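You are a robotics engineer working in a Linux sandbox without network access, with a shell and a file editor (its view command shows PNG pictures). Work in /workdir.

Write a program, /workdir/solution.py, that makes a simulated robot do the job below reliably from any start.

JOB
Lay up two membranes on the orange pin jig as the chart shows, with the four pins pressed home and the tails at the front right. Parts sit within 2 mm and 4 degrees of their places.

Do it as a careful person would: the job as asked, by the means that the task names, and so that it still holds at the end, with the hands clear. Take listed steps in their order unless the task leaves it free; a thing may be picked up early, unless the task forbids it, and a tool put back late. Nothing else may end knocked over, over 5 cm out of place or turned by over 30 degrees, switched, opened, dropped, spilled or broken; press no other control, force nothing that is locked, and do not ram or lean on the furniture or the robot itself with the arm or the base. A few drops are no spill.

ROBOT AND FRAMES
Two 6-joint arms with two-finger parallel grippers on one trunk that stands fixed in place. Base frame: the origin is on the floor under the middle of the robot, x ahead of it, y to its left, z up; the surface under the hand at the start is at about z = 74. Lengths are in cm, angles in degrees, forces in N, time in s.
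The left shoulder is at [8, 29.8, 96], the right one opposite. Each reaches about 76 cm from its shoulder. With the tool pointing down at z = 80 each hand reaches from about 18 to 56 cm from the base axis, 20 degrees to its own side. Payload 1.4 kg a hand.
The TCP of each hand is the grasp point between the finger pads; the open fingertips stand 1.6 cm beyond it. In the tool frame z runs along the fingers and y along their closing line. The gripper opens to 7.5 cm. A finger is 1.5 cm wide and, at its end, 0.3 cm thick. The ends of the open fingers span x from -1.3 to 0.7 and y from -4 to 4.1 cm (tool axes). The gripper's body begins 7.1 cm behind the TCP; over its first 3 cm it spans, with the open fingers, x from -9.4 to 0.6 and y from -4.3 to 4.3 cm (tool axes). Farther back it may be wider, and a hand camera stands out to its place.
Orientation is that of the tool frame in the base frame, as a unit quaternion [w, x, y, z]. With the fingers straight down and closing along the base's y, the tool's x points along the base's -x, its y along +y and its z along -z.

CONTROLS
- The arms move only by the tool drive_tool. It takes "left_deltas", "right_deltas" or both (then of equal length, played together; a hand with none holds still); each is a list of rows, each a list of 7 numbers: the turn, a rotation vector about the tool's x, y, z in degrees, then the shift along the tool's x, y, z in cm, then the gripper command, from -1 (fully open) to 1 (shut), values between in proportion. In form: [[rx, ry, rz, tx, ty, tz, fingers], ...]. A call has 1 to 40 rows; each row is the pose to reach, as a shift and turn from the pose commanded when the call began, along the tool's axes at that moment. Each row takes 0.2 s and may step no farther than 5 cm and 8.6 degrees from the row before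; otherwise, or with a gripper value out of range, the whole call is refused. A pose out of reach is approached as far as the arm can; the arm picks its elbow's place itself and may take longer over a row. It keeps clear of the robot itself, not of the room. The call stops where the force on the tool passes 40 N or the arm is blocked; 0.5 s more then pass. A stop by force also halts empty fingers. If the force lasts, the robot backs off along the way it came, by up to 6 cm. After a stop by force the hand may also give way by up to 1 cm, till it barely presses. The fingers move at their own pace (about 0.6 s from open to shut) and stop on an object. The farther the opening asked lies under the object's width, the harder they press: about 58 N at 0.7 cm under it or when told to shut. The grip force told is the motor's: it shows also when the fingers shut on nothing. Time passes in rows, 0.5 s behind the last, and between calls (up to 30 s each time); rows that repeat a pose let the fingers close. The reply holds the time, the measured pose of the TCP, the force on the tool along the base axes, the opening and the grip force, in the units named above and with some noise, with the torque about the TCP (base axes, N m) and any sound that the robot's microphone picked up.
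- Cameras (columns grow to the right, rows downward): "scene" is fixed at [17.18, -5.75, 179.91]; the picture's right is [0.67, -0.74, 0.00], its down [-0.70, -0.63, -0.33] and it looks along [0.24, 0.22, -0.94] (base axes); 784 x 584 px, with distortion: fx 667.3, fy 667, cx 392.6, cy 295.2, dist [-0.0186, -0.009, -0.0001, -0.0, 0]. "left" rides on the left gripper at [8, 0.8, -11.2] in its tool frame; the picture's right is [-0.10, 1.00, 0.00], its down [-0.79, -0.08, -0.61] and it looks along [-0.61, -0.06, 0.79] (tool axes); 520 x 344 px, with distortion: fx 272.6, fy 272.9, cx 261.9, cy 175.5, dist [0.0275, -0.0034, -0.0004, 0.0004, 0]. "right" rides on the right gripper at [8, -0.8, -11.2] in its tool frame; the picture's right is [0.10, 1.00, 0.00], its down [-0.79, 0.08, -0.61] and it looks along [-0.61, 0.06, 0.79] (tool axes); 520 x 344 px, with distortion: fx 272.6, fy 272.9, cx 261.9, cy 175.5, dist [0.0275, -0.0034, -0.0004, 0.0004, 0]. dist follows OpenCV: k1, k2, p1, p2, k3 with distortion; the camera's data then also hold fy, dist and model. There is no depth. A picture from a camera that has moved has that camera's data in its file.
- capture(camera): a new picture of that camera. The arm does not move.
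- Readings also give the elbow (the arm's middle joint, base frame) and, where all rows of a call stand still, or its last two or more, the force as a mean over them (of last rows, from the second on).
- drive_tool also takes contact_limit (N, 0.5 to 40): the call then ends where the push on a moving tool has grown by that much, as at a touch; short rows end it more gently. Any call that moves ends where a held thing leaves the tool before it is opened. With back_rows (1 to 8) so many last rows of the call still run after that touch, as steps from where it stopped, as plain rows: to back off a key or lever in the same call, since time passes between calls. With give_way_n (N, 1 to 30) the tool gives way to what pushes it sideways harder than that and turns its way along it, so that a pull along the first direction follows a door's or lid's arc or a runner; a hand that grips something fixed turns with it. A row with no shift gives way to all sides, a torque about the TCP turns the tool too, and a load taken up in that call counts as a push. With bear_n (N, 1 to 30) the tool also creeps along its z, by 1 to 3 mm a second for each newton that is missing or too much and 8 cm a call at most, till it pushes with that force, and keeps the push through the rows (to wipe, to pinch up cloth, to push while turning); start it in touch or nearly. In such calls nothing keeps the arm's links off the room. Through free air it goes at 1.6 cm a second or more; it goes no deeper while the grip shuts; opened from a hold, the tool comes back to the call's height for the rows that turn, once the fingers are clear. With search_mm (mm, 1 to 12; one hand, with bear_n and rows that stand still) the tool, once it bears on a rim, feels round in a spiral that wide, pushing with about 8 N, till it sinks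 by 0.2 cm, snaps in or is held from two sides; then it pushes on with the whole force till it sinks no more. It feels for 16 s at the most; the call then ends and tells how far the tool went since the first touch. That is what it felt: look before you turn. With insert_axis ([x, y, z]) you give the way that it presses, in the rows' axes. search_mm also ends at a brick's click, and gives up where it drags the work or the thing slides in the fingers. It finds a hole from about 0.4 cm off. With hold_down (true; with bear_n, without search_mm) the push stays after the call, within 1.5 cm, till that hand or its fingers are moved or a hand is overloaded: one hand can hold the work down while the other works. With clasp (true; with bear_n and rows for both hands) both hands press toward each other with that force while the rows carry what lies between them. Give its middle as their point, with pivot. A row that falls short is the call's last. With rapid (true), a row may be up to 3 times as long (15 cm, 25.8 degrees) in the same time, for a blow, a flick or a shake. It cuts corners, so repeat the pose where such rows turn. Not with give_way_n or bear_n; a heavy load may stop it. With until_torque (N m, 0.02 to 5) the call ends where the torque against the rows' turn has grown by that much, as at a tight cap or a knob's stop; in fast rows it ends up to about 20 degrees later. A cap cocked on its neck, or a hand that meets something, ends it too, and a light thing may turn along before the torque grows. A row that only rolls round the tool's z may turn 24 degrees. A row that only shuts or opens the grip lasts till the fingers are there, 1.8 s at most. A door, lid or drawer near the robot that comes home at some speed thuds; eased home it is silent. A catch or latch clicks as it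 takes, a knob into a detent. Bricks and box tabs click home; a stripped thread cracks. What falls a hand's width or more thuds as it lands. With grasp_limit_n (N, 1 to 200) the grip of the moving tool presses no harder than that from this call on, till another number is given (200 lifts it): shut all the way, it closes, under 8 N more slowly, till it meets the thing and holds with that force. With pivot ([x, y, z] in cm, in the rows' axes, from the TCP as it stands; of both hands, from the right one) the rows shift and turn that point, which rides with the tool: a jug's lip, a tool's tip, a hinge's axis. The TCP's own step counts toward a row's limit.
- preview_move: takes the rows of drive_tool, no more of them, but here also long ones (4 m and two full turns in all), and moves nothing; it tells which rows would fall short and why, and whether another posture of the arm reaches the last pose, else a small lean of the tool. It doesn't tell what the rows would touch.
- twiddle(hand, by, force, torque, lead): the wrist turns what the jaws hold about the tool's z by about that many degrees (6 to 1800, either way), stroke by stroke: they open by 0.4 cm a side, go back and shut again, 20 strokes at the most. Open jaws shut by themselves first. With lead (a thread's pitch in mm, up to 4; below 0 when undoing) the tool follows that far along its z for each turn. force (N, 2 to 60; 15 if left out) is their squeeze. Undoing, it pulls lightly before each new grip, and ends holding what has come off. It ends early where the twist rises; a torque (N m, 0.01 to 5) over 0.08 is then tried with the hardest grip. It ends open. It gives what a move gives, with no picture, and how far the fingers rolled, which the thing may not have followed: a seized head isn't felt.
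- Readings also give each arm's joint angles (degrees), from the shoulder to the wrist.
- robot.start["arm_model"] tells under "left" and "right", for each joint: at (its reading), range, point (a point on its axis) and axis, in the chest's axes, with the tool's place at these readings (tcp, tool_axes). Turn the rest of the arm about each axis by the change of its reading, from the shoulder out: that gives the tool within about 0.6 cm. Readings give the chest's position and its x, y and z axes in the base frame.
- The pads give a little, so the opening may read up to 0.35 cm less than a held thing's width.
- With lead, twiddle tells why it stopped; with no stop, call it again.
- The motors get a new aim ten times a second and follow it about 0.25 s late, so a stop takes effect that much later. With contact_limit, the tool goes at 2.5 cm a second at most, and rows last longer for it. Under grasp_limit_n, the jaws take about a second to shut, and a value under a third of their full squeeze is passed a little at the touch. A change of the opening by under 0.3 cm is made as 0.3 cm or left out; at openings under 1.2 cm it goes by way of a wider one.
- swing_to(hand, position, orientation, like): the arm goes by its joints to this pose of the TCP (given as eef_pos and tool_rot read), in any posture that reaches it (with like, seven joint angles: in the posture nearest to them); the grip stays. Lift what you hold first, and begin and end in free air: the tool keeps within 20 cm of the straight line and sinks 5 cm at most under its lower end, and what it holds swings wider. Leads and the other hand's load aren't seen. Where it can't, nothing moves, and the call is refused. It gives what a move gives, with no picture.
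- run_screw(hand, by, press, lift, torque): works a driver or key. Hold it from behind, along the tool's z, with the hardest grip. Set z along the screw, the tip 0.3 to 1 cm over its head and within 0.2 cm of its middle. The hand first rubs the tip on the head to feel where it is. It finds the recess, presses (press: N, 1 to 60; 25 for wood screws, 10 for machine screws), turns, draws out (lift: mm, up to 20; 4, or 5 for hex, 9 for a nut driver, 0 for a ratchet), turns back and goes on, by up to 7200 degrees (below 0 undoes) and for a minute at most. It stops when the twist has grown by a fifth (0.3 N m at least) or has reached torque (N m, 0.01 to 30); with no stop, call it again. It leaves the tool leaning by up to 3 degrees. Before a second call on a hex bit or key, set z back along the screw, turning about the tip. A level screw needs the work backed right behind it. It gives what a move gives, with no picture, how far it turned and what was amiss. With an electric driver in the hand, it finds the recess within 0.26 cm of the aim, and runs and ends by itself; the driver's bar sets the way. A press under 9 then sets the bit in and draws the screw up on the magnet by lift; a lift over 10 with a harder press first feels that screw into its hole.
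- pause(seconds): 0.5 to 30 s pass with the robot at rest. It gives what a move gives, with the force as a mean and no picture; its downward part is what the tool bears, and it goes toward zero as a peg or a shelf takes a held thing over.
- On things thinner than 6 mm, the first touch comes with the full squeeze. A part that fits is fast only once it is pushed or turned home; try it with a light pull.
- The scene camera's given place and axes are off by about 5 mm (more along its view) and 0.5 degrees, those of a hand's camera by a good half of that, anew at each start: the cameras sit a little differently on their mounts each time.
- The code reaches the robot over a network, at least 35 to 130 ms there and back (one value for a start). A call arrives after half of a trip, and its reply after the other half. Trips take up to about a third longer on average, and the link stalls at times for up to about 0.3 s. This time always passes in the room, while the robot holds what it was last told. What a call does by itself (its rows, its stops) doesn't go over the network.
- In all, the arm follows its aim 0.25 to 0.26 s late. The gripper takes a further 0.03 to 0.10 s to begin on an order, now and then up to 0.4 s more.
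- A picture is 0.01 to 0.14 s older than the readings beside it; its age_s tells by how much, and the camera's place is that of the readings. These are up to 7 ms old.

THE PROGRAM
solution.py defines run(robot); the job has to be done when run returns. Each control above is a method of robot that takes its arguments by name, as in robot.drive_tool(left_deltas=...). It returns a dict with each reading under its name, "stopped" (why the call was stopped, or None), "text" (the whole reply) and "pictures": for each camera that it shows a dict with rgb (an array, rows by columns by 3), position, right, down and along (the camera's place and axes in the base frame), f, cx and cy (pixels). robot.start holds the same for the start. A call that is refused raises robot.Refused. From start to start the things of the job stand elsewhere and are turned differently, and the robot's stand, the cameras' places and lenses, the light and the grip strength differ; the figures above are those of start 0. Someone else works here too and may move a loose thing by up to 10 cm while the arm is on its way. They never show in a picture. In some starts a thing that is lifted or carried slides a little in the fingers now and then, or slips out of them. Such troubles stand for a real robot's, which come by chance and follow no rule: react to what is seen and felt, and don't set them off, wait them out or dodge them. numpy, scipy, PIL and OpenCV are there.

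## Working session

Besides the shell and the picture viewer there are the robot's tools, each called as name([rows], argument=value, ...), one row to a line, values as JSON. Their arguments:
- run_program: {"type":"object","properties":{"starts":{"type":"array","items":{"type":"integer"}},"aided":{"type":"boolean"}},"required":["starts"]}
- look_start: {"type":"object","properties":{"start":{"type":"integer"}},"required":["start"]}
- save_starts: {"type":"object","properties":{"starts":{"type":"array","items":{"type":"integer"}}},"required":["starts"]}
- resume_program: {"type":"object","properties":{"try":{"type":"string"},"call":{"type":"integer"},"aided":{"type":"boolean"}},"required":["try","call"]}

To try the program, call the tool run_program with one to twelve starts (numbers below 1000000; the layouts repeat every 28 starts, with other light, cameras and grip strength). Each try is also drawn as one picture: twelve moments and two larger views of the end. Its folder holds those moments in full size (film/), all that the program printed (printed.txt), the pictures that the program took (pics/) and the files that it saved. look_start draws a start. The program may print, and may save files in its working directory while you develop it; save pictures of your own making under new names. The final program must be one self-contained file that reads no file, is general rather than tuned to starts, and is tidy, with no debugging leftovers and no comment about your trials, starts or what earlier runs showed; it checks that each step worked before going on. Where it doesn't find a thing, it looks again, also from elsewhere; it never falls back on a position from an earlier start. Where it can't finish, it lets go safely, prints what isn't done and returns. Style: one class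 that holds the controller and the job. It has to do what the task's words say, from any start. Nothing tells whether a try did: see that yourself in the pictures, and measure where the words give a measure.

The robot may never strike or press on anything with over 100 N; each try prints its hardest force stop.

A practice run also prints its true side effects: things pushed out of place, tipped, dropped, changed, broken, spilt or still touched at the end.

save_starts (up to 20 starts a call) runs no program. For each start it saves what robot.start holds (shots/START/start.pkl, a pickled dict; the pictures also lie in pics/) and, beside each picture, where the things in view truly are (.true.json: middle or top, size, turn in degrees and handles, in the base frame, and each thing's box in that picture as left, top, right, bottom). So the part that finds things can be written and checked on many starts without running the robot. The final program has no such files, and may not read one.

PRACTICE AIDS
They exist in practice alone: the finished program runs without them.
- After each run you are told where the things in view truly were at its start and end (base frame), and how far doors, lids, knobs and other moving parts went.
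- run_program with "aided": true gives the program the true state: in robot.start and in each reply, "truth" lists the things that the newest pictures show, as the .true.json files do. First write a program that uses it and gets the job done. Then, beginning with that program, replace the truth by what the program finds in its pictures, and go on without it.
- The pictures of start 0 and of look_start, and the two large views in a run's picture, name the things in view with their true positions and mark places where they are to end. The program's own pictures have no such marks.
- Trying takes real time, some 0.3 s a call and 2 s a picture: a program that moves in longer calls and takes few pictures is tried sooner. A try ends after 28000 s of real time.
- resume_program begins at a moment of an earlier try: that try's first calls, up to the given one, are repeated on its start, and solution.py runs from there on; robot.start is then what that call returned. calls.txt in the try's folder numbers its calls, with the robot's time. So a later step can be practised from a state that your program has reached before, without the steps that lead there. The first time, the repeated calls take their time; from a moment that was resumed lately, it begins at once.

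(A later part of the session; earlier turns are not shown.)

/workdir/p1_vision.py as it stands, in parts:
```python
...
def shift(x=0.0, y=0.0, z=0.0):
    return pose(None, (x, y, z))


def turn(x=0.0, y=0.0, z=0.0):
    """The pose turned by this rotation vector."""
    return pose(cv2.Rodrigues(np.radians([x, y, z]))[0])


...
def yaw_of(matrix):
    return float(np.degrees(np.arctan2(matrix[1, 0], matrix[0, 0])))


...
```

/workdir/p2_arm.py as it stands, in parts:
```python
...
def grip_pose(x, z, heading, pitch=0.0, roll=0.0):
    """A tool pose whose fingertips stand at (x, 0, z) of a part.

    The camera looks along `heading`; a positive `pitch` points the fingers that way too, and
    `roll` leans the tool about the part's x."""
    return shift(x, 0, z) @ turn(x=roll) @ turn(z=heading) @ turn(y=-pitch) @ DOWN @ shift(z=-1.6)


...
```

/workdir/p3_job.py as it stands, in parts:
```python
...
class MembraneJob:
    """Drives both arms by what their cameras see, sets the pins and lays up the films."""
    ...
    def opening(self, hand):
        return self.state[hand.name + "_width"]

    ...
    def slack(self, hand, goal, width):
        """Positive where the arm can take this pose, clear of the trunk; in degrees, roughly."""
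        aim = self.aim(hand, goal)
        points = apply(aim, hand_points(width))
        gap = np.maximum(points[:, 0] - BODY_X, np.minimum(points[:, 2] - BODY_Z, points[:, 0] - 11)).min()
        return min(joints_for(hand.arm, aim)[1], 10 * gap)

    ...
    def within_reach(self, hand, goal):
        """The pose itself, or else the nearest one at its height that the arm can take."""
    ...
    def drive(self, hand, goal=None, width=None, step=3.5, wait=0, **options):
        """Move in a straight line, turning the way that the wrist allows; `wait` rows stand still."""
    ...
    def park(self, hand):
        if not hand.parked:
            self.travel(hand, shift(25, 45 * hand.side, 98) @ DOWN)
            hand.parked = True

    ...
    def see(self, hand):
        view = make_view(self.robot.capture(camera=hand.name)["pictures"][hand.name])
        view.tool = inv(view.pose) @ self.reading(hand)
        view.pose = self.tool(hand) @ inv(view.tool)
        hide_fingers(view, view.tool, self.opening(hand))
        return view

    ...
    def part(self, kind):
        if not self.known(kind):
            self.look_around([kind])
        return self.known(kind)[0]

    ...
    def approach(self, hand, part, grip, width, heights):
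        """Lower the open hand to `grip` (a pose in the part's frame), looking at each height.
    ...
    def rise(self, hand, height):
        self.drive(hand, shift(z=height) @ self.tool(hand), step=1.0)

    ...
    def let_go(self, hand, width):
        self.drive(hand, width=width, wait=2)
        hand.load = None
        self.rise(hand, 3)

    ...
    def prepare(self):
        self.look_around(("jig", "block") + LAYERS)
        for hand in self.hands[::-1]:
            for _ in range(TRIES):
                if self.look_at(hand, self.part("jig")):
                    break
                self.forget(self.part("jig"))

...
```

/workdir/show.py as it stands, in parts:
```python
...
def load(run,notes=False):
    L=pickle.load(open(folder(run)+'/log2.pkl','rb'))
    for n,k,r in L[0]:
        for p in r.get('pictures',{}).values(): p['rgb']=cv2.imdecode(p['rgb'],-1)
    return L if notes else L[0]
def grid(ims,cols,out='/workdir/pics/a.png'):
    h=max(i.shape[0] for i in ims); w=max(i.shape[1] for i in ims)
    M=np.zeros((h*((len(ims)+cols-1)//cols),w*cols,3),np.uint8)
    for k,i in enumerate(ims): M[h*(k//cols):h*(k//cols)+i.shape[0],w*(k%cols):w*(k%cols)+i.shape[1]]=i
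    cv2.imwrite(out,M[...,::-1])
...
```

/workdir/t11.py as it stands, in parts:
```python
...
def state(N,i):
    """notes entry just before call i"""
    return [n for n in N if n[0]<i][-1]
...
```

```bash
cd /workdir && sed -n 1,420p p3_job.py
```

```text
# ---------------------------------------------------------------- the job

TRAVEL_Z = 83.5                         # the TCP's height between places
BODY_X, BODY_Z = 16.7, 86.0             # the hands keep ahead of the trunk, or above it
FILM_SQUEEZE, PIN_SQUEEZE, PIN_PUSH = 10, 200, 28
TRIES = 6


class MembraneJob:
    """Drives both arms by what their cameras see, sets the pins and lays up the films."""

    def __init__(self, robot):
        self.robot, self.state = robot, robot.start
        chest = np.array(robot.start["chest position"], float)
        self.hands = [SimpleNamespace(name=name, side=side, arm=arm_geometry(robot.start["arm_model"][name], chest),
                                      error=np.eye(4), gauged=False, parked=False, width=OPEN, load=None)
                      for name, side in (("left", 1), ("right", -1))]
        self.parts = []
        self.wall = 42.0                # the table is taken to be free of tall things up to this x
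        self.sockets = list(SOCKETS)    # places in the block that may still hold a pin
        self.bushes = [(half, hole) for half in (1, 0) for hole in (0, 1)]      # still without a pin
        self.stacks = [[], []]          # the poses of the films on each half, in the jig's frame

    # ------------------------------------------------------------ moving

    def reading(self, hand):
        w, x, y, z = self.state[hand.name + "_tool_rot"]
        return pose(Rotation.from_quat([x, y, z, w]).as_matrix(), self.state[hand.name + "_eef_pos"])

    def opening(self, hand):
        return self.state[hand.name + "_width"]

    def tool(self, hand):
        """Where the tool is: its reading, less the error that the camera has shown."""
        read = self.reading(hand)
        return pose(hand.error[:3, :3] @ read[:3, :3], read[:3, 3] + hand.error[:3, 3])

    @staticmethod
    def aim(hand, goal):
        """The reading at which the tool is at `goal`."""
        return pose(hand.error[:3, :3].T @ goal[:3, :3], goal[:3, 3] - hand.error[:3, 3])

    def slack(self, hand, goal, width):
        """Positive where the arm can take this pose, clear of the trunk; in degrees, roughly."""
        aim = self.aim(hand, goal)
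        points = apply(aim, hand_points(width))
        gap = np.maximum(points[:, 0] - BODY_X, np.minimum(points[:, 2] - BODY_Z, points[:, 0] - 11)).min()
        return min(joints_for(hand.arm, aim)[1], 10 * gap)

    def clear_of_chart(self, goal, width):
        points = apply(goal, hand_points(width))
        return (points[:, 0] < self.wall + 0.35 * (points[:, 2] - TABLE_Z)).all()

    def within_reach(self, hand, goal):
        """The pose itself, or else the nearest one at its height that the arm can take."""
        out = goal[:2, 3] - hand.arm.base[:2]
        for step in sorted(np.arange(-30, 12, 0.75), key=abs):
            moved = shift(*(step * out / norm(out))) @ goal
            if self.slack(hand, moved, hand.width) > 1:
                return moved
        return goal

    def drive(self, hand, goal=None, width=None, step=3.5, wait=0, **options):
        """Move in a straight line, turning the way that the wrist allows; `wait` rows stand still."""
        hand.width = hand.width if width is None else width
        hand.parked = False
        start = self.reading(hand)
        end = start if goal is None else self.aim(hand, goal)
        first, last = wrist_angles(hand.arm, start), wrist_angles(hand.arm, end)
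        swing = abs(last - first) @ (0, 1, 1, 0) + abs((last - first) @ (1, 0, 0, -1))
        count = max(1, int(np.ceil(max(norm(end[:3, 3] - start[:3, 3]) / step, swing / 7))))
        rows = []
        for share in np.arange(1, count + 1)[:22] / count:
            between = pose(wrist_pose(*(first + share * (last - first)))[:3, :3],
                           start[:3, 3] + share * (end[:3, 3] - start[:3, 3]))
            move = inv(start) @ between
            rows.append([*rotation_vector(move).tolist(), *move[:3, 3].tolist(), 1 - 2 * hand.width / OPEN])
        self.state = self.robot.drive_tool(**{hand.name + "_deltas": rows + rows[-1:] * wait}, **options)
        if count > len(rows) and not self.state["stopped"] and "out of reach" not in self.state["text"]:
            self.drive(hand, goal, step=step, wait=wait, **options)

    def holds(self, hand):
        """Whether the load is still between the fingers."""
        size = 2 * PIN_RADIUS if hand.load.kind == "pin" else FILM_WIDTH
        return self.opening(hand) > size - 0.45

    def travel(self, hand, goal, width=None):
        """Go to a pose above everything that lies on the table, and in front of the chart."""
        for other in self.hands:
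            if other is not hand and not other.parked and goal[1, 3] * hand.side < 40:
                self.park(other)
        start = self.tool(hand)
        ends = [shift(z=max(0.0, TRAVEL_Z - end[2, 3])) @ end for end in (start, goal)]
        way = [self.within_reach(hand, end) for end in ends]
        if norm(goal[:2, 3] - start[:2, 3]) > 12 or norm(rotation_vector(inv(start) @ goal)) > 25:
            way[1:1] = [self.within_reach(hand, shift(x=min(0.0, self.wall - 12 - end[0, 3])) @ end) for end in ends]
        for point in way + [goal]:
            move = inv(self.tool(hand)) @ point
            if norm(move[:3, 3]) > 1 or norm(rotation_vector(move)) > 3:
                self.drive(hand, point, width)
            if hand.load and not self.holds(hand):
                return
        if width is not None and abs(self.opening(hand) - width) > 0.3:
            self.drive(hand, width=width, wait=1)

    def park(self, hand):
        if not hand.parked:
            self.travel(hand, shift(25, 45 * hand.side, 98) @ DOWN)
            hand.parked = True

    # ------------------------------------------------------------ looking

    def see(self, hand):
        view = make_view(self.robot.capture(camera=hand.name)["pictures"][hand.name])
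        view.tool = inv(view.pose) @ self.reading(hand)
        view.pose = self.tool(hand) @ inv(view.tool)
        hide_fingers(view, view.tool, self.opening(hand))
        return view

    def known(self, kind):
        return [part for part in self.parts if part.kind == kind]

    def lacking(self, kind):
        """How many parts of this kind the job still needs and has not found."""
        if kind in LAYERS:
            return sum(len(stack) <= LAYERS.index(kind) for stack in self.stacks) - len(self.known(kind))
        return 1 - len(self.known(kind))

    def survey(self, view, middle, radius, tilts=(0,)):
        """Note the parts in a picture that have not been found yet."""
        for part in self.parts:
            hide(view, inv(view.pose) @ part.frame, footprint(part.kind))
        for kind in ("jig", "white", "green", "clear", "block"):
            height = REST_Z if kind in LAYERS else PLATE_Z
            while self.lacking(kind) > 0:
                fit = find(view, kind, level(*middle, height, 0), radius, np.arange(-180, 180, 4.0), tilts=tilts)
                self.note("survey", kind, fit and (round(fit.fit, 2), round(fit.shown, 2), (view.pose @ fit.frame)[:3, 3], yaw_of(view.pose @ fit.frame)))
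                if not fit or fit.fit < (0.8 if kind == "block" else 0.62) or fit.shown < 0.5:
                    break
                frame = view.pose @ fit.frame
                self.parts.append(SimpleNamespace(kind=kind, frame=level(*frame[:2, 3], height, yaw_of(frame))))
                hide(view, fit.frame, footprint(kind))

    def look_around(self, kinds):
        """Look with the scene camera, then with the hands, till the parts of these kinds are found."""
        for hand in self.hands:
            self.park(hand)
        self.survey(make_view(self.robot.capture(camera="scene")["pictures"]["scene"]), (46, 10), (30, 60))
        for x, y, side in [(x, y, side) for y in (8, 38) for side in (1, -1) for x in (26, 38)]:
            if all(self.lacking(kind) <= 0 for kind in kinds):
                return
            hand = self.hands[side < 0]
            self.travel(hand, self.within_reach(hand, shift(x, side * y, 98) @ DOWN), OPEN)
            self.survey(self.see(hand), (x + 10, side * y), (22, 28), (0,) if hand.gauged else (-4, 0, 4))
        lost = [kind for kind in kinds if self.lacking(kind) > 0]
        if lost:
            raise RuntimeError("could not find: " + ", ".join(lost))

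    def part(self, kind):
        if not self.known(kind):
            self.look_around([kind])
        return self.known(kind)[0]

    def model_of(self, part):
        """The edges of a part; on the jig, those of the laid films take the place of what they cover."""
        model = MODELS[part.kind]
        for (x, y), stack in zip(HALVES, self.stacks if part.kind == "jig" else ()):
            if stack:
                covered = (abs(model[:, 1] - y) < 3.0) & (model[:, 0] - x > -9.1) & (model[:, 5] != OUTLINE)
                top = min(len(stack), 2) - 1
                model = np.vstack([model[~covered], laid_edges(LAYERS[top], stack[top])])
        return model

    def measure(self, hand, part, view=None):
        """Find a level part with a hand's camera.  Its tilt and height show the arm's error."""
        view = view or self.see(hand)
        yaws = np.arange(-44, 45, 4.0)
        fit = find(view, part.kind, part.frame, (12, 12), yaws if part.kind == "block" else np.r_[yaws, yaws + 180],
                   self.model_of(part), (0,) if hand.gauged else (-4, 0, 4))
        if not fit or fit.fit < 0.55 or fit.hit.sum() < 30:
            self.note("measure failed", part.kind, fit and (fit.fit, fit.hit.sum()))
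            return False
        seen, tcp = view.pose @ fit.frame, self.tool(hand)[:3, 3]
        found = level(*seen[:2, 3], part.frame[2, 3], yaw_of(seen))
        if not hand.gauged and norm(found[:2, 3] - part.frame[:2, 3]) < 5 and abs(yaw_of(inv(found) @ part.frame)) < 9:
            found = part.frame
            correction = found @ inv(seen)
        else:
            correction = shift(*tcp) @ pose((found @ inv(seen))[:3, :3]) @ shift(*-tcp)
            correction[2, 3] += found[2, 3] - (correction @ seen)[2, 3]
            found = correction @ seen
        self.note("measure", hand.name, part.kind, "fit %.2f n %d" % (fit.fit, fit.hit.sum()), np.array(fit.share), "tilt %.1f" % tilt_of(seen), "d", apply(correction, tcp) - tcp, "moved", (inv(part.frame) @ found)[:2, 3], "%.1f" % yaw_of(inv(part.frame) @ found))
        hand.error = pose(correction[:3, :3] @ hand.error[:3, :3], hand.error[:3, 3] + apply(correction, tcp) - tcp)
        hand.gauged, part.frame = True, found
        if part.kind == "jig":
            self.wall = max(self.wall, apply(found, footprint("jig"))[:, 0].max() + 2)
        return True

    def forget(self, part):
        self.parts = [other for other in self.parts if other is not part]

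    def look_at(self, hand, part):
        """Measure a part from a good height, empty-handed."""
        out = part.frame[:2, 3] - hand.arm.base[:2]
        above = level(*part.frame[:3, 3], np.degrees(np.arctan2(out[1], out[0]))) @ shift(-2) @ grip_pose(0, 13, 0, 10)
        self.travel(hand, self.within_reach(hand, above), OPEN)
        return self.measure(hand, part)

    def approach(self, hand, part, grip, width, heights):
        """Lower the open hand to `grip` (a pose in the part's frame), looking at each height.

        Gives up where the part is not where the grip was planned for."""
        planned = part.frame
        self.travel(hand, self.within_reach(hand, shift(z=7) @ part.frame @ grip), width)
        for height in (*heights, 0, 0, 0, 0):
            if not self.measure(hand, part):
                self.drive(hand, self.within_reach(hand, shift(z=5) @ self.tool(hand)))
                if not self.measure(hand, part):
                    self.forget(part)
                return False
            moved = inv(planned) @ part.frame
            if norm(moved[:2, 3]) > 2.5 or abs(yaw_of(moved)) > 8:
                return False
            miss = inv(part.frame @ grip) @ self.tool(hand)
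            if abs(miss[:3, 3]).max() < 0.17 and norm(rotation_vector(miss)) < 1.5:
                return True
            self.drive(hand, shift(z=height) @ part.frame @ grip, step=1.5)
        self.note("approach miss", miss[:3, 3], rotation_vector(miss))
        return abs(miss[:3, 3]).max() < 0.35

    def rise(self, hand, height):
        self.drive(hand, shift(z=height) @ self.tool(hand), step=1.0)

    # ------------------------------------------------------------ pins

    def bush(self, half, hole):
        return self.part("jig").frame @ shift(*HALVES[half]) @ shift(*HOLES[hole])

    def pin_heading(self, hand, place, pitch, at_jig):
        """The cost of the best way to face an upright pin at `place`, and its heading there."""
        out = place[:2, 3] - hand.arm.base[:2]
        radial = np.degrees(np.arctan2(out[1], out[0])) - yaw_of(place)
        best = (np.inf, 0)
        for aside in range(-105, 106, 15):
            goals = [place @ grip_pose(0, height, radial + aside, pitch) for height in (0.5, 3.5)]
            slack = min(self.slack(hand, goal, 2.6) for goal in goals)
            if slack > 2 and (not at_jig or self.clear_of_chart(goals[0], 2.6)):
                lengthwise = 0 if at_jig else abs(np.cos(np.radians(radial + aside)))
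                best = min(best, (abs(aside) / 90 + lengthwise + 0.3 * max(0, 14 - slack), radial + aside))
        return best

    def plan_pin(self, half, hole):
        plans = []
        for hand, pitch in itertools.product(self.hands, (0, 10, 20, 28, 35)):
            cost = self.pin_heading(hand, self.bush(half, hole), pitch, True)[0] + abs(pitch - 10) / 10
            for socket in self.sockets if np.isfinite(cost) else ():
                extra, heading = self.pin_heading(hand, self.part("block").frame @ shift(socket), pitch, False)
                plans.append(SimpleNamespace(cost=cost + extra - 0.5 * (not hand.parked), hand=hand, pitch=pitch,
                                             socket=socket, heading=heading))
        return min((plan for plan in plans if np.isfinite(plan.cost)), key=lambda plan: plan.cost, default=None)

    def take_pin(self, plan):
        hand, block = plan.hand, self.part("block")
        if not self.approach(hand, block, shift(plan.socket) @ grip_pose(0, 0.5, plan.heading, plan.pitch), 2.6, (2.3,)):
            return False
        self.drive(hand, width=0, wait=3, grasp_limit_n=PIN_SQUEEZE)
        self.sockets.remove(plan.socket)
        self.measure(hand, block)
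        foot = block.frame @ shift(plan.socket, 0, -PIN_DEPTH) @ turn(z=plan.heading)
        hand.load = SimpleNamespace(kind="pin", frame=inv(self.tool(hand)) @ foot)
        self.note("pin", hand.load.frame[:3, 3], self.opening(hand))
        if not self.holds(hand):
            self.let_go(hand, 2.6)
            return False
        self.rise(hand, 2.5)
        return True

    def press_pin(self, hand, half, hole, pitch):
        """Set the held pin on a bush and press it till it snaps home."""
        heading = self.pin_heading(hand, self.bush(half, hole), pitch, True)[1]
        jig, lead = self.part("jig"), np.zeros(2)

        def over(height):
            return self.bush(half, hole) @ level(*lead, height, heading) @ inv(hand.load.frame)

        def foot():
            return (inv(self.bush(half, hole)) @ self.tool(hand) @ hand.load.frame)[:3, 3]

        self.travel(hand, self.within_reach(hand, over(5)))
        for attempt in range(TRIES):
            for height in (1.2, 0.3, 0.25, 0.25, 0.25, 0.25, 0.25):
                if not self.holds(hand) or not self.measure(hand, jig):
                    return False
                if (norm(foot()[:2] - lead) < 0.1 and foot()[2] < 0.5) or (attempt and foot()[2] < -0.25):
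                    break
                self.drive(hand, over(height), step=1.5)
            self.note("over bush", foot())
            aimed = foot()[:2]
            downward = self.tool(hand)[:3, :3].T @ (0, 0, -1)
            self.drive(hand, wait=9, bear_n=PIN_PUSH, search_mm=min(4 + 3 * attempt, 10), insert_axis=downward.tolist())
            snapped = "snap" in self.state["text"]
            self.measure(hand, jig)
            self.note("pressed", snapped, foot())
            if snapped or foot()[2] < 0.15 - PIN_DEPTH:
                return True
            lead = np.clip(0.5 * (aimed - foot()[:2]), -0.15, 0.15)
        return False

    def let_go(self, hand, width):
        self.drive(hand, width=width, wait=2)
        hand.load = None
        self.rise(hand, 3)

    def set_pin(self, half, hole):
        for _ in range(TRIES):
            plan = self.plan_pin(half, hole)
            if plan is None:
                raise RuntimeError("no pin can be brought to a bush")
            self.note("pin plan", half, hole, plan.hand.name, plan.pitch, plan.socket, round(plan.heading), round(plan.cost, 1))
            if self.take_pin(plan) and self.press_pin(plan.hand, half, hole, plan.pitch):
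                self.let_go(plan.hand, 2.6)
                self.bushes.remove((half, hole))
                return
            if plan.hand.load:
                raise RuntimeError("pin trouble")
        raise RuntimeError("a pin would not go in")

    # ------------------------------------------------------------ films

    def half(self, index):
        return self.part("jig").frame @ shift(*HALVES[index])

    @staticmethod
    def leaning(lean):
        """A film turned about the line through its holes."""
        return shift(y=HOLES[0][1]) @ turn(x=lean) @ shift(y=-HOLES[0][1])

    def plan_lean(self, hand, place, grip, roll=0):
        """The cost of the best lean of a film, held by `grip`, over a place, and that lean."""
        best = (np.inf, 0)
        for lean in (0, 5, -5, 10, -10, 15, -15):
            if abs(lean + roll) <= 15 and abs(lean) / 3 < best[0]:
                goals = [place @ shift(z=height) @ self.leaning(lean) @ grip for height in (1.0, 3.0)]
                slack = min(self.slack(hand, goal, 6.6) for goal in goals)
                if slack > 2 and self.clear_of_chart(goals[0], 6.6):
                    best = min(best, (abs(lean) / 3 + 0.25 * max(0, 14 - slack), lean))
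        return best

    def plan_film(self, hand, source, place):
        """The easiest grip with which a hand can take a film from `source` to `place`."""
        best = SimpleNamespace(cost=np.inf)
        if max(norm(frame[:2, 3] - hand.arm.base[:2]) for frame in (source, place)) > 70:
            return best
        grips = sorted((abs(x) / 3 + abs(pitch) / 10 + abs(roll) / 2, x, heading, pitch, roll)
                       for x in (0, -2.5, 2.5, -5, 5) for heading in (0, 180)
                       for pitch in (0, 10, 20, 28, 35, -10, -20) for roll in (0, 5, -5, 10, -10))
        for cost, x, heading, pitch, roll in grips:
            if cost >= best.cost:
                break
            depth = 0.5 + np.sin(np.radians(np.abs([roll, pitch]))) @ (FILM_WIDTH / 2, -0.3)
            grip = grip_pose(x, -depth, heading, pitch, roll)
            slack = min(self.slack(hand, source @ shift(z=height) @ grip, 7.0) for height in (0, 2))
            if slack > 2:
                cost += 0.25 * max(0, 14 - slack) + self.plan_lean(hand, place, grip, roll)[0]
                if cost < best.cost:
                    best = SimpleNamespace(cost=cost, hand=hand, grip=grip, roll=roll, text=(x, heading, pitch, roll))
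        return best

    def plan_route(self, film, index):
        """The first leg of a film's way to a half: straight there, or to the block for the other hand."""
        plans = []
        for hand, other in (self.hands, self.hands[::-1]):
            plans.append((self.plan_film(hand, film.frame, self.half(index)), 0, False))
            if self.known("block") and not self.sockets and film.frame[2, 3] > PLATE_Z + 0.5 and plans[-1][0].cost > 6:
                block = self.known("block")[0].frame
                shelf = block @ turn(z=180 * (abs(yaw_of(inv(block) @ film.frame)) > 90))
                plans.append((self.plan_film(hand, film.frame, shelf),
                              6 + self.plan_film(other, shelf, self.half(index)).cost, True))
        plan, extra, relay = min(plans, key=lambda entry: entry[0].cost + entry[1])
        plan.cost, plan.relay, plan.film, plan.index = plan.cost + extra, relay, film, index
        return plan

    def measure_load(self, hand, view):
        """Find the held film in the picture, and hide it there."""
        load = hand.load
        fits = []
        for tip, sink in ((0, 0), (0, -0.5), (5, 0), (-5, 0), (10, 0), (-10, 0)):
            tipped = shift(z=1.1) @ turn(y=tip) @ shift(z=-1.1)
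            fit = track(view, view.tool @ tipped @ load.frame @ shift(z=sink), MODELS[load.kind],
                        (2, 4, 1, 0.4, 0.15, 0.4), signed=False)
            fits += [fit] if fit else []
        fit = max(fits, key=lambda fit: fit.score, default=None)
        if not fit or fit.fit < 0.5:
            self.note("load not seen", fit and fit.fit)
            return False
        self.note("load", load.kind, "fit %.2f" % fit.fit, np.array(fit.share), (inv(view.tool @ load.frame) @ fit.frame)[:3, 3], rotation_vector(inv(view.tool @ load.frame) @ fit.frame))
        load.frame = inv(view.tool) @ fit.frame
        hide(view, fit.frame, MODELS[load.kind][:, :3])
        return True

    def take_film(self, plan):
        hand, film = plan.hand, plan.film
        if not self.approach(hand, film, plan.grip, 7.0, (2.0,)):
            return False
        self.drive(hand, width=0, wait=3, grasp_limit_n=FILM_SQUEEZE)
        hand.load = SimpleNamespace(kind=film.kind, frame=inv(self.tool(hand)) @ film.frame)
        if not self.holds(hand) or not self.measure_load(hand, self.see(hand)):
            self.let_go(hand, 7.0)
            return False
        self.forget(film)
        self.rise(hand, 2)
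        return True

    def lower_film(self, hand, part, offset, roll):
        """Line the held film up over a place (`offset` in a part) and lower it there."""
        lean = self.plan_lean(hand, part.frame @ offset, inv(hand.load.frame), roll)[1]
        holes = np.c_[HOLES, (0, 0)]
```

```bash
cd /workdir && sed -n 420,530p p3_job.py; cat t13.py; cat show.py bench.py t3.py
```

```text
        def over(height):
            return part.frame @ offset @ shift(z=height) @ self.leaning(lean) @ inv(hand.load.frame)

        def look():
            view = self.see(hand)
            if not self.holds(hand) or not self.measure_load(hand, view) or not self.measure(hand, part, view):
                return None
            miss = apply(inv(part.frame @ offset) @ self.tool(hand) @ hand.load.frame, holes) - holes
            self.note("holes", miss.ravel())
            return norm(miss[:, :2], axis=1).max(), miss[:, 2].max()

        self.travel(hand, self.within_reach(hand, over(7)))
        for attempt in range(10):
            miss = look()
            if miss is None:
                return False
            if miss[0] < 0.15 + 0.02 * attempt and miss[1] < 3.2:
                tips = apply(over(0), [(x, y, 1.6) for x in (-0.6, 0.5) for y in (-3.3, 3.3)])
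                low = part.frame[2, 3] + 0.2 - tips[:, 2].min()
                for _ in range(3):
                    self.drive(hand, over(low), step=0.5)
                    miss = look()
                    if miss is None:
                        return False
                    if miss[0] > 0.35 or miss[1] < low + 0.35:
                        break
                if miss[0] < 0.3 and miss[1] < max(1.5, low + 0.35):
                    return True
                self.rise(hand, 2)
            else:
                self.drive(hand, over(2.7), step=1.5)
        return False

    def lay_film(self, kind):
        """Bring one film of this kind onto a half that waits for it."""
        for _ in range(TRIES):
            if self.lacking(kind) > 0:
                self.look_around([kind])
            films = self.known(kind)
            halves = [index for index in (0, 1) if len(self.stacks[index]) == LAYERS.index(kind)]
            choices = [[self.plan_route(film, index) for film, index in zip(films, order)]
                       for order in itertools.permutations(halves)]
            plans = min(choices, key=lambda plans: sum(min(plan.cost, 100) for plan in plans))
            plan = min(plans, key=lambda plan: (plan.film.frame[2, 3] > PLATE_Z + 0.5, plan.relay, plan.cost))
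            if not np.isfinite(plan.cost):
                raise RuntimeError(f"a {kind} film is out of reach")
            self.note("film plan", kind, plan.hand.name, plan.index, plan.text, plan.relay, round(plan.cost, 1))
            hand = plan.hand
            if not self.take_film(plan):
                continue
            if plan.relay:
                block = self.part("block")
                offset = turn(z=180 * (abs(yaw_of(inv(block.frame) @ plan.film.frame)) > 90))
                if not self.lower_film(hand, block, offset, plan.roll):
                    raise RuntimeError("relay trouble")
                self.let_go(hand, 6.6)
                self.parts.append(SimpleNamespace(kind=kind, frame=block.frame @ offset @ shift(z=0.08)))
                continue
            if not self.lower_film(hand, self.part("jig"), shift(*HALVES[plan.index]), plan.roll):
                raise RuntimeError("film trouble")
            self.let_go(hand, 6.6)
            self.drive(hand, self.within_reach(hand, shift(z=4) @ self.tool(hand)), OPEN)
            view, jig = self.see(hand), self.part("jig")
            place = shift(*HALVES[plan.index], 0.08 * (LAYERS.index(kind) + 1))
            self.stacks[plan.index].append(place)
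            self.measure(hand, jig, view)
            view.pose = self.tool(hand) @ inv(view.tool)
            fit = track(view, inv(view.pose) @ jig.frame @ place, MODELS[kind], (3, 5, 2, 0.5, 0.5, 0.7), signed=False)
            found = inv(jig.frame) @ view.pose @ fit.frame
            self.note("laid", kind, "fit %.2f" % fit.fit, np.array(fit.share), (inv(place) @ found)[:3, 3], rotation_vector(found))
            self.stacks[plan.index][-1] = level(*found[:2, 3], place[2, 3], yaw_of(found))
            return
        raise RuntimeError(f"a {kind} film could not be laid")

    # ------------------------------------------------------------ the whole job

    def prepare(self):
        self.look_around(("jig", "block") + LAYERS)
        for hand in self.hands[::-1]:
            for _ in range(TRIES):
                if self.look_at(hand, self.part("jig")):
                    break
                self.forget(self.part("jig"))

    def run(self):
        try:
            self.prepare()
            for half, hole in list(self.bushes):
                self.set_pin(half, hole)
            for kind in LAYERS:
                self.lay_film(kind)
                self.lay_film(kind)
        except (RuntimeError, self.robot.Refused) as trouble:
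            print("Not finished:", trouble)
            return
        for hand in self.hands:
            self.park(hand)


def run(robot):
    MembraneJob(robot).run()
from show import *
from t3 import *
V=np.array([(0.5,0.85,-1.6),(0.5,0.25,1.6),(0.5,0,1.6),(-0.6,0,1.6),(-4,0,-1.8)])
def finger_model(tool,width,V):
    rows=[]; tips=apply(tool,(0,0,1.6))
    for side in (-1,1):
        C=apply(tool,V*(1,side,1)+(0,side*width/2,0))
        for a,b,n in zip(C,C[1:],(12,3,6,10)):
            P=a+np.outer((np.arange(n)+.5)/n,b-a); d=b[:2]/b[2]-a[:2]/a[2]; d/=norm(d)
            rows.append(np.c_[P-tips,np.tile([d[1]*side,-d[0]*side,0],(n,1))])
    return shift(*tips),np.vstack(rows)
def views():
    for s in range(28):
        d=pickle.load(open(f'shots/{s}/start.pkl','rb'))
        for h in ('left','right'):
            v=make_view(d['pictures'][h]); v.tool=inv(v.pose)@toolpose(d,h); v.width=d[h+'_width']; yield s,h,v
def fitit(v,V):
    F,m=finger_model(v.tool,v.width,V)
    fits=[track(v,F@shift(x,y),m,(.3,.3,.5,.5,.5,.6),signed=False) for x in (0,-.35,.35) for y in (0,-.25,.25)]
    f=max(filter(None,fits),key=lambda f:f.score,default=None); return F,m,f
if __name__=='__main__':
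    VS=list(views())
    from scipy.optimize import least_squares
    for it in range(4):
        D=[];obs=[]
        for s,h,v in VS:
            F,m,f=fitit(v,V)
            if not f: continue
            D.append([*(f.frame[:3,3]-F[:3,3]),f.fit])
            if f.fit>.6:
                o=np.c_[m[:,3:5],0*m[:,0]]; px,n,off,st,sp=edge_matches(v,apply(f.frame,m[:,:3]),(o,np.cross([0,0,1],o)),.15,np.zeros(len(m),bool))
                obs.append((v,f.frame@inv(F),px+n*off[:,None],n,(st>.015)&(abs(off)<2.5)))
        D=np.array(D); g=D[:,3]>.6; print(it,g.sum(),'mean',D[g].mean(0),'sd',D[g].std(0))
        mean=D[g,:3].mean(0)
        def mk(p):
            W=V.copy(); W[0,1]=p[0]; W[1,1]=p[1]; W[1:3,0]=p[2]; W[3,0]=p[3]; W[4,0]=p[4]; W[2:,1]=p[5]; return W
        def res(p):
            out=[]
            for v,E,t,n,ok in obs:
                F,m=finger_model(v.tool,v.width,mk(p)); out.append((((project(v,apply(E@F,m[:,:3]))-t)*n).sum(1))[ok])
            return np.concatenate(out)
        r=least_squares(res,[V[0,1],V[1,1],V[1,0],V[3,0],V[4,0],V[2,1]],loss='soft_l1',f_scale=.4); V=mk(r.x); print(V.ravel(),r.fun.std())
    print(np.sort(D[:,3]))
    ims=[]
    for s,h,v in VS[6:18]:
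        F,m,f=fitit(v,V); print(s,h,f.frame[:3,3]-F[:3,3],round(f.fit,2)); ims.append(draw(v,[(f,m)],2)[250:450,310:720])
    grid(ims,3)
# python3 show.py RUN[_START] cols scale [crop x0,y0,x1,y1] idx...
import sys,pickle,glob,numpy as np,cv2
def folder(run):
    a=str(run).split('_'); return glob.glob(f'/workdir/runs/{int(a[0]):03d}_start{a[1] if len(a)>1 else "*"}')[0]
def load(run,notes=False):
    L=pickle.load(open(folder(run)+'/log2.pkl','rb'))
    for n,k,r in L[0]:
        for p in r.get('pictures',{}).values(): p['rgb']=cv2.imdecode(p['rgb'],-1)
    return L if notes else L[0]
def grid(ims,cols,out='/workdir/pics/a.png'):
    h=max(i.shape[0] for i in ims); w=max(i.shape[1] for i in ims)
    M=np.zeros((h*((len(ims)+cols-1)//cols),w*cols,3),np.uint8)
    for k,i in enumerate(ims): M[h*(k//cols):h*(k//cols)+i.shape[0],w*(k%cols):w*(k%cols)+i.shape[1]]=i
    cv2.imwrite(out,M[...,::-1])
if __name__=='__main__':
    L=load(sys.argv[1]); cols=int(sys.argv[2]); sc=float(sys.argv[3]); a=sys.argv[4:]; crop=None
    if ',' in a[0]: crop=list(map(int,a.pop(0).split(',')))
    ims=[]
    for i in a:
        if ':' in i: r,i=i.split(':'); L=load(r)
        i=int(i)
        im=np.array(list(L[i][2]['pictures'].values())[0]['rgb'])
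        if crop: im=im[crop[1]:crop[3],crop[0]:crop[2]]
        im=cv2.resize(im,None,fx=sc,fy=sc,interpolation=cv2.INTER_CUBIC if sc>=1 else cv2.INTER_AREA); cv2.putText(im,str(i),(3,16),0,.55,(255,255,0),2); ims.append(im)
    grid(ims,cols)
"""replay every logged measure call"""
from show import *
from t3 import *
import glob,re
def stack_model(kind,stacks):
    model=MODELS[kind]
    for (x,y),stack in zip(HALVES,stacks if kind=='jig' else ()):
        if stack:
            covered=(abs(model[:,1]-y)<3.0)&(model[:,0]-x>-9.1)&(model[:,5]!=OUTLINE); top=min(len(stack),2)-1
            model=np.vstack([model[~covered],laid_edges(LAYERS[top],stack[top])])
    return model
def cases(run,kinds=None):
    L,N=load(run,True); lines=[l.split() for l in open(folder(run)+'/out.txt') if re.match(r'\d+ ',l)]
    lines=[l for l in lines]
    assert len(lines)==len(N),(len(lines),len(N))
    seen=set()
    for n,l in zip(N,lines):
        if n[1] not in('measure','measure failed'): continue
        i=n[0]; kind=l[3]; v=logview(L,i); first=v.hand not in seen; seen.add(v.hand)
        if kinds and kind not in kinds: continue
        err,ld=n[2][v.hand=='right']; corrected(v,err)
        if ld and ld[0]!='pin': hide(v,v.tool@ld[1],MODELS[ld[0]][:,:3])
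        tcp=v.read[:3,3]; fr=min((f for k,f in n[3] if k==kind),key=lambda f:norm(f[:2,3]-tcp[:2]))
        yield SimpleNamespace(run=run,i=i,kind=kind,view=v,near=fr,model=stack_model(kind,n[4]),first=first,old=l)
def runs(n): return [f.split('/')[-1].replace('start','').lstrip('0') for f in sorted(glob.glob(f'/workdir/runs/{n:03d}_start*'))]
if __name__=='__main__':
    kinds=sys.argv[2].split(','); R=[r for n in sys.argv[1].split(',') for r in runs(int(n))]; F=[]; t0=time.time()
    for run in R:
        for c in cases(run,kinds):
            yaws=np.arange(-44,45,4.)
            f=find(c.view,c.kind,c.near,(12,12),yaws if c.kind=='block' else np.r_[yaws,yaws+180],c.model,(-4,0,4) if c.first else (0,))
            F.append(f.fit if f else 0)
            if not f: print(run,c.i,c.kind,None); continue
            W=c.view.pose@f.frame; d=inv(c.near)@W
            if f.fit<float(sys.argv[3]) or norm(d[:2,3])>2.5: print(run,c.i,c.kind,'fit %.2f n %d'%(f.fit,f.hit.sum()),np.array(f.share),d[:3,3],'tilt %.1f'%tilt_of(W),'old',c.old[5])
    print(len(F),np.percentile(F,[0,5,25,50]),'%.2fs'%((time.time()-t0)/len(F)))
import sys,time,json,pickle
from core import *
from PIL import Image
np.set_printoptions(precision=2,suppress=True,linewidth=200)
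NAMES={'pin jig':'jig','pin block':'block','green keypad film':'green','white spacer film':'white','clear keypad film':'clear'}
def truth(s):
    T={}
    for c in ['scene','left','right']:
        for t in json.load(open(f'shots/{s}/pics/000_{c}.true.json'))['things']:
            if t['name'] in NAMES: T[(t['name'],tuple(t['centre']))]=t
    return [(NAMES[t['name']],tpose(t)) for t in T.values()]
def tpose(t):
    k=NAMES[t['name']]; W=level(*t['centre'][:2],t['foot_top_z'][1]-(.05 if k in LAYERS else 0),t['yaw'])
    return W@shift(-1.9) if k in('green','clear') else W
def toolpose(r,h):
    q=r[h+'_tool_rot']; return pose(Rotation.from_quat(list(q[1:])+[q[0]]).as_matrix(),r[h+'_eef_pos'])
def draw(view,fits,scale=2):
    im=cv2.resize(view.rgb.astype(np.uint8),None,fx=scale,fy=scale,interpolation=cv2.INTER_CUBIC)
    for f,m in fits:
        uv=project(view,apply(f.frame,m[:,:3]))
        for u,h,s in zip(uv,f.hit,f.seen):
            if s: cv2.circle(im,tuple(int(round((a+.5)*scale-.5)) for a in u),1,(0,255,255) if h else (255,0,255),-1)
    return im
def logview(L,i):
    """view of log entry i with the read tool pose"""
    h=L[i][1]['camera']; v=make_view(L[i][2]['pictures'][h])
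    if h!='scene':
        r=[x[2] for x in L[:i] if 'left_eef_pos' in x[2]][-1]; v.read=toolpose(r,h); v.tool=inv(v.pose)@v.read; v.width=r[h+'_width']; hide_fingers(v,v.tool,v.width)
    v.hand=h
    return v
def corrected(v,err):
    v.pose=pose(err[:3,:3]@v.read[:3,:3],v.read[:3,3]+err[:3,3])@inv(v.tool); return v
if __name__=='__main__':
  for s in range(0,28):
    d=pickle.load(open(f'shots/{s}/start.pkl','rb')); T=truth(s)
    for h in ['left','right']:
        v=make_view(d['pictures'][h]); hide_fingers(v,inv(v.pose)@toolpose(d,h),7.5)
        for k,W in T:
            M=inv(v.pose)@W; m=MODELS[k]
            vis=in_sight(v,project(v,apply(M,m[:,:3]))).mean()
            if vis<.7 or k not in('jig','green'): continue
            t=time.time(); c=[]
            for a in(-3,0,3):
              for b in (-3,0,3):
                C=v.pose.copy(); C[:3,:3]=turn(a,b)[:3,:3]@C[:3,:3]
                c+=search(v,inv(C)@W,m,(5,5),np.arange(-9,10,3.),2)
            c.sort(key=lambda x:-x[0]); fs=[f for f in (track(v,M,m) for _,M in c[:5]) if f]
            f=max(fs,key=lambda f:f.score); C=W@inv(f.frame)
            E=C@inv(v.pose); tp=toolpose(d,h)[:3,3]
            print(s,h[0],k,'%.2f %.2f'%(c[0][0],f.fit),np.array(f.share),'tcp',apply(E,tp)-tp,'rot',rotation_vector(E),'%.1fs'%(time.time()-t))
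```

View /workdir/start0/pics/000_scene.png

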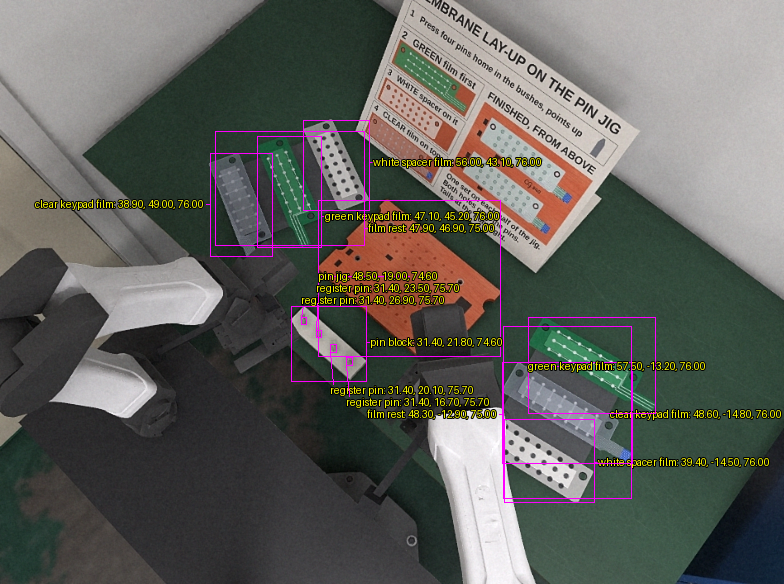

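```bash
cd /workdir && python3 - <<'E'
from show import *
from t3 import *
ims=[]
for s in (2,25,15,21):
    d=pickle.load(open(f'shots/{s}/start.pkl','rb')); ims.append(np.array(d['pictures']['scene']['rgb']))
    T={}
    for c in ['scene','left','right']:
        for t in json.load(open(f'shots/{s}/pics/000_{c}.true.json'))['things']: T[(t['name'],tuple(t['centre']))]=t
    print(s,[(t['name'].split()[0]+t['name'].split()[-1][:3],t['centre'],t['yaw']) for t in T.values()])
grid(ims,2)
E
```

```text
2 [('pinjig', [52.9, 2.2, 74.6], 103.0), ('clearfil', [37.5, 29.6, 76.0], -83.0), ('greenfil', [46.4, 30.6, 76.0], -83.0), ('whitefil', [55.2, 33.6, 76.0], -83.0), ('whitefil', [33.4, -27.0, 76.0], -83.0), ('clearfil', [42.6, -27.8, 76.0], -83.0), ('greenfil', [51.5, -26.7, 76.0], -83.0), ('registerpin', [32.2, 10.4, 75.7], -82.0), ('registerpin', [32.7, 7.1, 75.7], -82.0), ('registerpin', [33.2, 3.7, 75.7], -82.0), ('registerpin', [36.8, -9.1, 75.5], -173.0), ('pinblo', [32.9, 5.4, 74.6], -82.0), ('filmres', [42.3, -25.9, 75.0], -83.0), ('filmres', [46.2, 32.5, 75.0], -83.0)]
25 [('pinjig', [47.1, 5.0, 74.6], 92.0), ('clearfil', [34.7, 33.6, 76.0], -89.0), ('greenfil', [43.7, 33.7, 76.0], -89.0), ('whitefil', [52.7, 35.7, 76.0], -89.0), ('whitefil', [35.6, -22.4, 76.0], -82.0), ('clearfil', [44.8, -23.0, 76.0], -82.0), ('greenfil', [53.7, -21.7, 76.0], -82.0), ('registerpin', [34.0, 9.5, 75.5], -38.0), ('registerpin', [33.2, 0.4, 75.7], -86.0), ('registerpin', [33.4, -3.0, 75.7], -86.0), ('registerpin', [33.7, -6.4, 75.7], -86.0), ('pinblo', [33.3, -1.3, 74.6], -86.0), ('filmres', [44.6, -21.1, 75.0], -82.0), ('filmres', [43.7, 35.6, 75.0], -89.0)]
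15 [('pinjig', [48.5, 4.0, 74.6], -90.0), ('clearfil', [44.9, 32.7, 76.0], -85.0), ('greenfil', [53.9, 33.5, 76.0], -85.0), ('whitefil', [62.7, 36.1, 76.0], -85.0), ('whitefil', [39.5, -27.3, 76.0], -71.0), ('clearfil', [48.7, -26.3, 76.0], -71.0), ('greenfil', [57.2, -23.4, 76.0], -71.0), ('registerpin', [33.3, 0.5, 75.7], -101.0), ('registerpin', [32.7, -2.8, 75.7], -101.0), ('registerpin', [32.0, -6.2, 75.7], -101.0), ('registerpin', [31.4, -9.5, 75.7], -101.0), ('pinblo', [32.4, -4.5, 74.6], -101.0), ('filmres', [53.7, 35.4, 75.0], -85.0), ('filmres', [48.1, -24.5, 75.0], -71.0)]
21 [('pinjig', [53.5, 19.0, 74.6], -90.0), ('clearfil', [43.9, 47.8, 76.0], -73.0), ('greenfil', [52.6, 50.4, 76.0], -73.0), ('whitefil', [60.7, 54.8, 76.0], -73.0), ('whitefil', [48.7, -11.5, 76.0], -94.0), ('clearfil', [57.5, -14.1, 76.0], -94.0), ('greenfil', [66.5, -14.8, 76.0], -94.0), ('registerpin', [38.1, 15.4, 75.7], -86.0), ('registerpin', [38.3, 12.0, 75.7], -86.0), ('registerpin', [38.5, 8.6, 75.7], -86.0), ('registerpin', [38.8, 5.2, 75.7], -86.0), ('pinblo', [38.4, 10.3, 74.6], -86.0), ('filmres', [52.0, 52.2, 75.0], -73.0)]
```

View /workdir/pics/a.png

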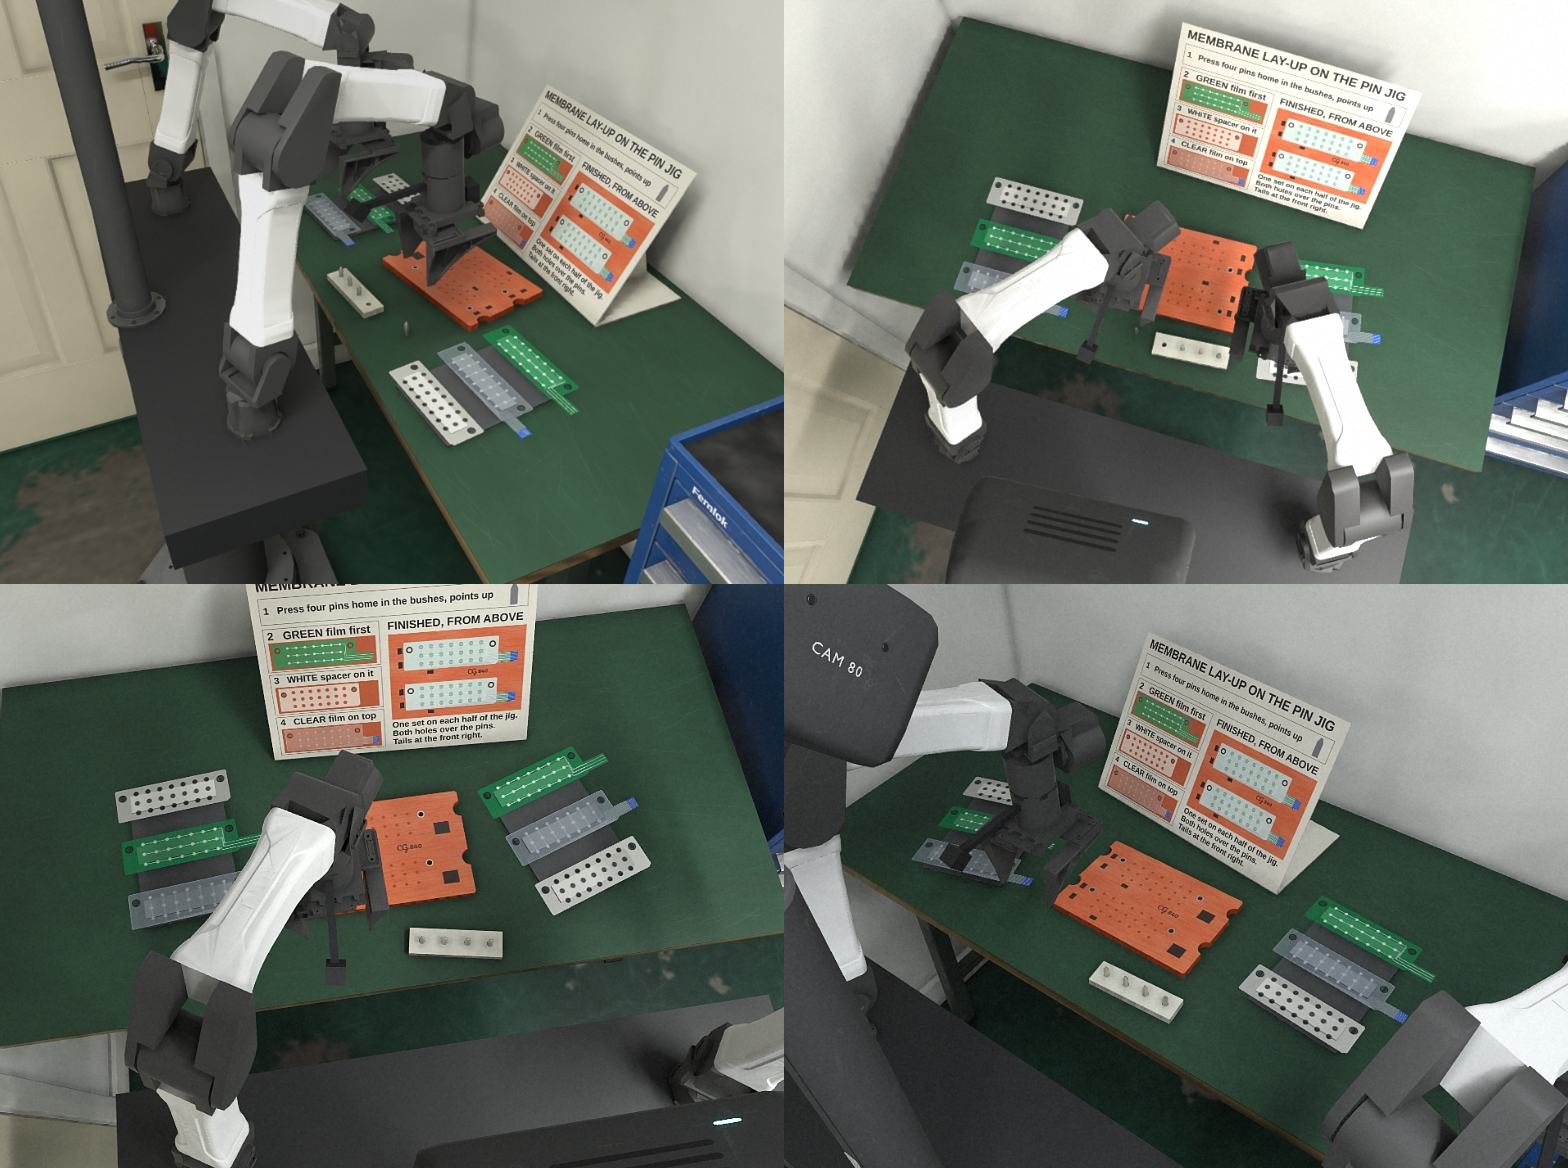

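```bash
cd /workdir && cat > exp1.py <<'E'

def _run(self):
    self.prepare()
    jig=self.part("jig"); print(jig.frame[:3,3],yaw_of(jig.frame))
    hand=self.hands[1]
    # tongue between the notches at the end toward the right
    end=-1 if jig.frame[1,0]>0 else 1
    best=None
    for heading in (0,180):
        for pitch in (0,10,20):
            g=shift(y=1.35)@grip_pose(end*12.7,-0.9,heading,pitch)
            s=self.slack(hand,jig.frame@g,7.5); print(heading,pitch,s)
            if best is None or s-pitch>best[0]: best=(s-pitch,g)
    g=best[1]
    print(self.approach(hand,jig,g,7.3,(2.5,)))
    self.see(hand)
    self.drive(hand,width=0,wait=3,grasp_limit_n=200); print('width',self.opening(hand))
    self.see(hand); self.robot.capture(camera='scene')
    self.state=self.robot.pause(seconds=1); print(self.state['right_force'],self.state['right_wrist_torque'])
    self.rise(hand,2.5)
    self.state=self.robot.pause(seconds=1); print(self.state['right_force'],self.state['right_wrist_torque'],self.opening(hand))
    self.see(hand); self.robot.capture(camera='scene')
    F=jig.frame
    for a in (-15,-30,-45):
        self.drive(hand,self.within_reach(hand,shift(z=2.5)@F@turn(z=a)@g),step=1); self.see(hand)
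    self.robot.capture(camera='scene')
    self.rise(hand,-2.5)
    self.let_go(hand,7.3)
    self.park(hand)
MembraneJob.run=_run
E
cat p1_vision.py p2_arm.py p3_job.py devwrap.py exp1.py > solution.py
```

```text
(no output)
```

run_program(starts=[25], aided=true)

```text
start 25: the program ran to its end; ended at 56 s after 37 calls; force stops 0; side effects: none; picture: runs/021_start25/film.png
truly, at the start (base frame, cm): pin jig middle [47.1, 5.0, 74.6], turned 92.0 degrees; clear keypad film middle [34.7, 33.6, 76.0], turned -89.0 degrees; green keypad film middle [43.7, 33.7, 76.0], turned -89.0 degrees; white spacer film middle [52.7, 35.7, 76.0], turned -89.0 degrees; white spacer film middle [35.6, -22.4, 76.0], turned -82.0 degrees; clear keypad film middle [44.8, -23.0, 76.0], turned -82.0 degrees; green keypad film middle [53.7, -21.7, 76.0], turned -82.0 degrees; register pin middle [34.0, 9.5, 75.5], turned -38.0 degrees; register pin middle [33.2, 0.4, 75.7], turned -86.0 degrees; register pin middle [33.4, -3.0, 75.7], turned -86.0 degrees; register pin middle [33.7, -6.4, 75.7], turned -86.0 degrees; pin block middle [33.3, -1.3, 74.6], turned -86.0 degrees; film rest middle [44.6, -21.1, 75.0], turned -82.0 degrees; film rest middle [43.7, 35.6, 75.0], turned -89.0 degrees
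truly, at the end (base frame, cm): pin jig middle [47.0, 5.0, 74.6], turned 91.0 degrees; clear keypad film middle [34.7, 33.6, 76.0], turned -89.0 degrees; green keypad film middle [43.7, 33.7, 76.0], turned -89.0 degrees; white spacer film middle [52.7, 35.7, 76.0], turned -89.0 degrees; white spacer film middle [35.6, -22.4, 76.0], turned -82.0 degrees; clear keypad film middle [44.8, -23.0, 76.0], turned -82.0 degrees; green keypad film middle [53.7, -21.7, 76.0], turned -82.0 degrees; register pin middle [34.0, 9.5, 75.5], turned -38.0 degrees; register pin middle [27.7, 4.6, 75.7], turned -90.0 degrees; register pin middle [27.3, 1.3, 75.7], turned -88.0 degrees; register pin middle [27.1, -2.1, 75.7], turned -86.0 degrees; film rest middle [43.7, 35.6, 75.0], turned -89.0 degrees; film rest middle [44.6, -21.1, 75.0], turned -82.0 degrees
```

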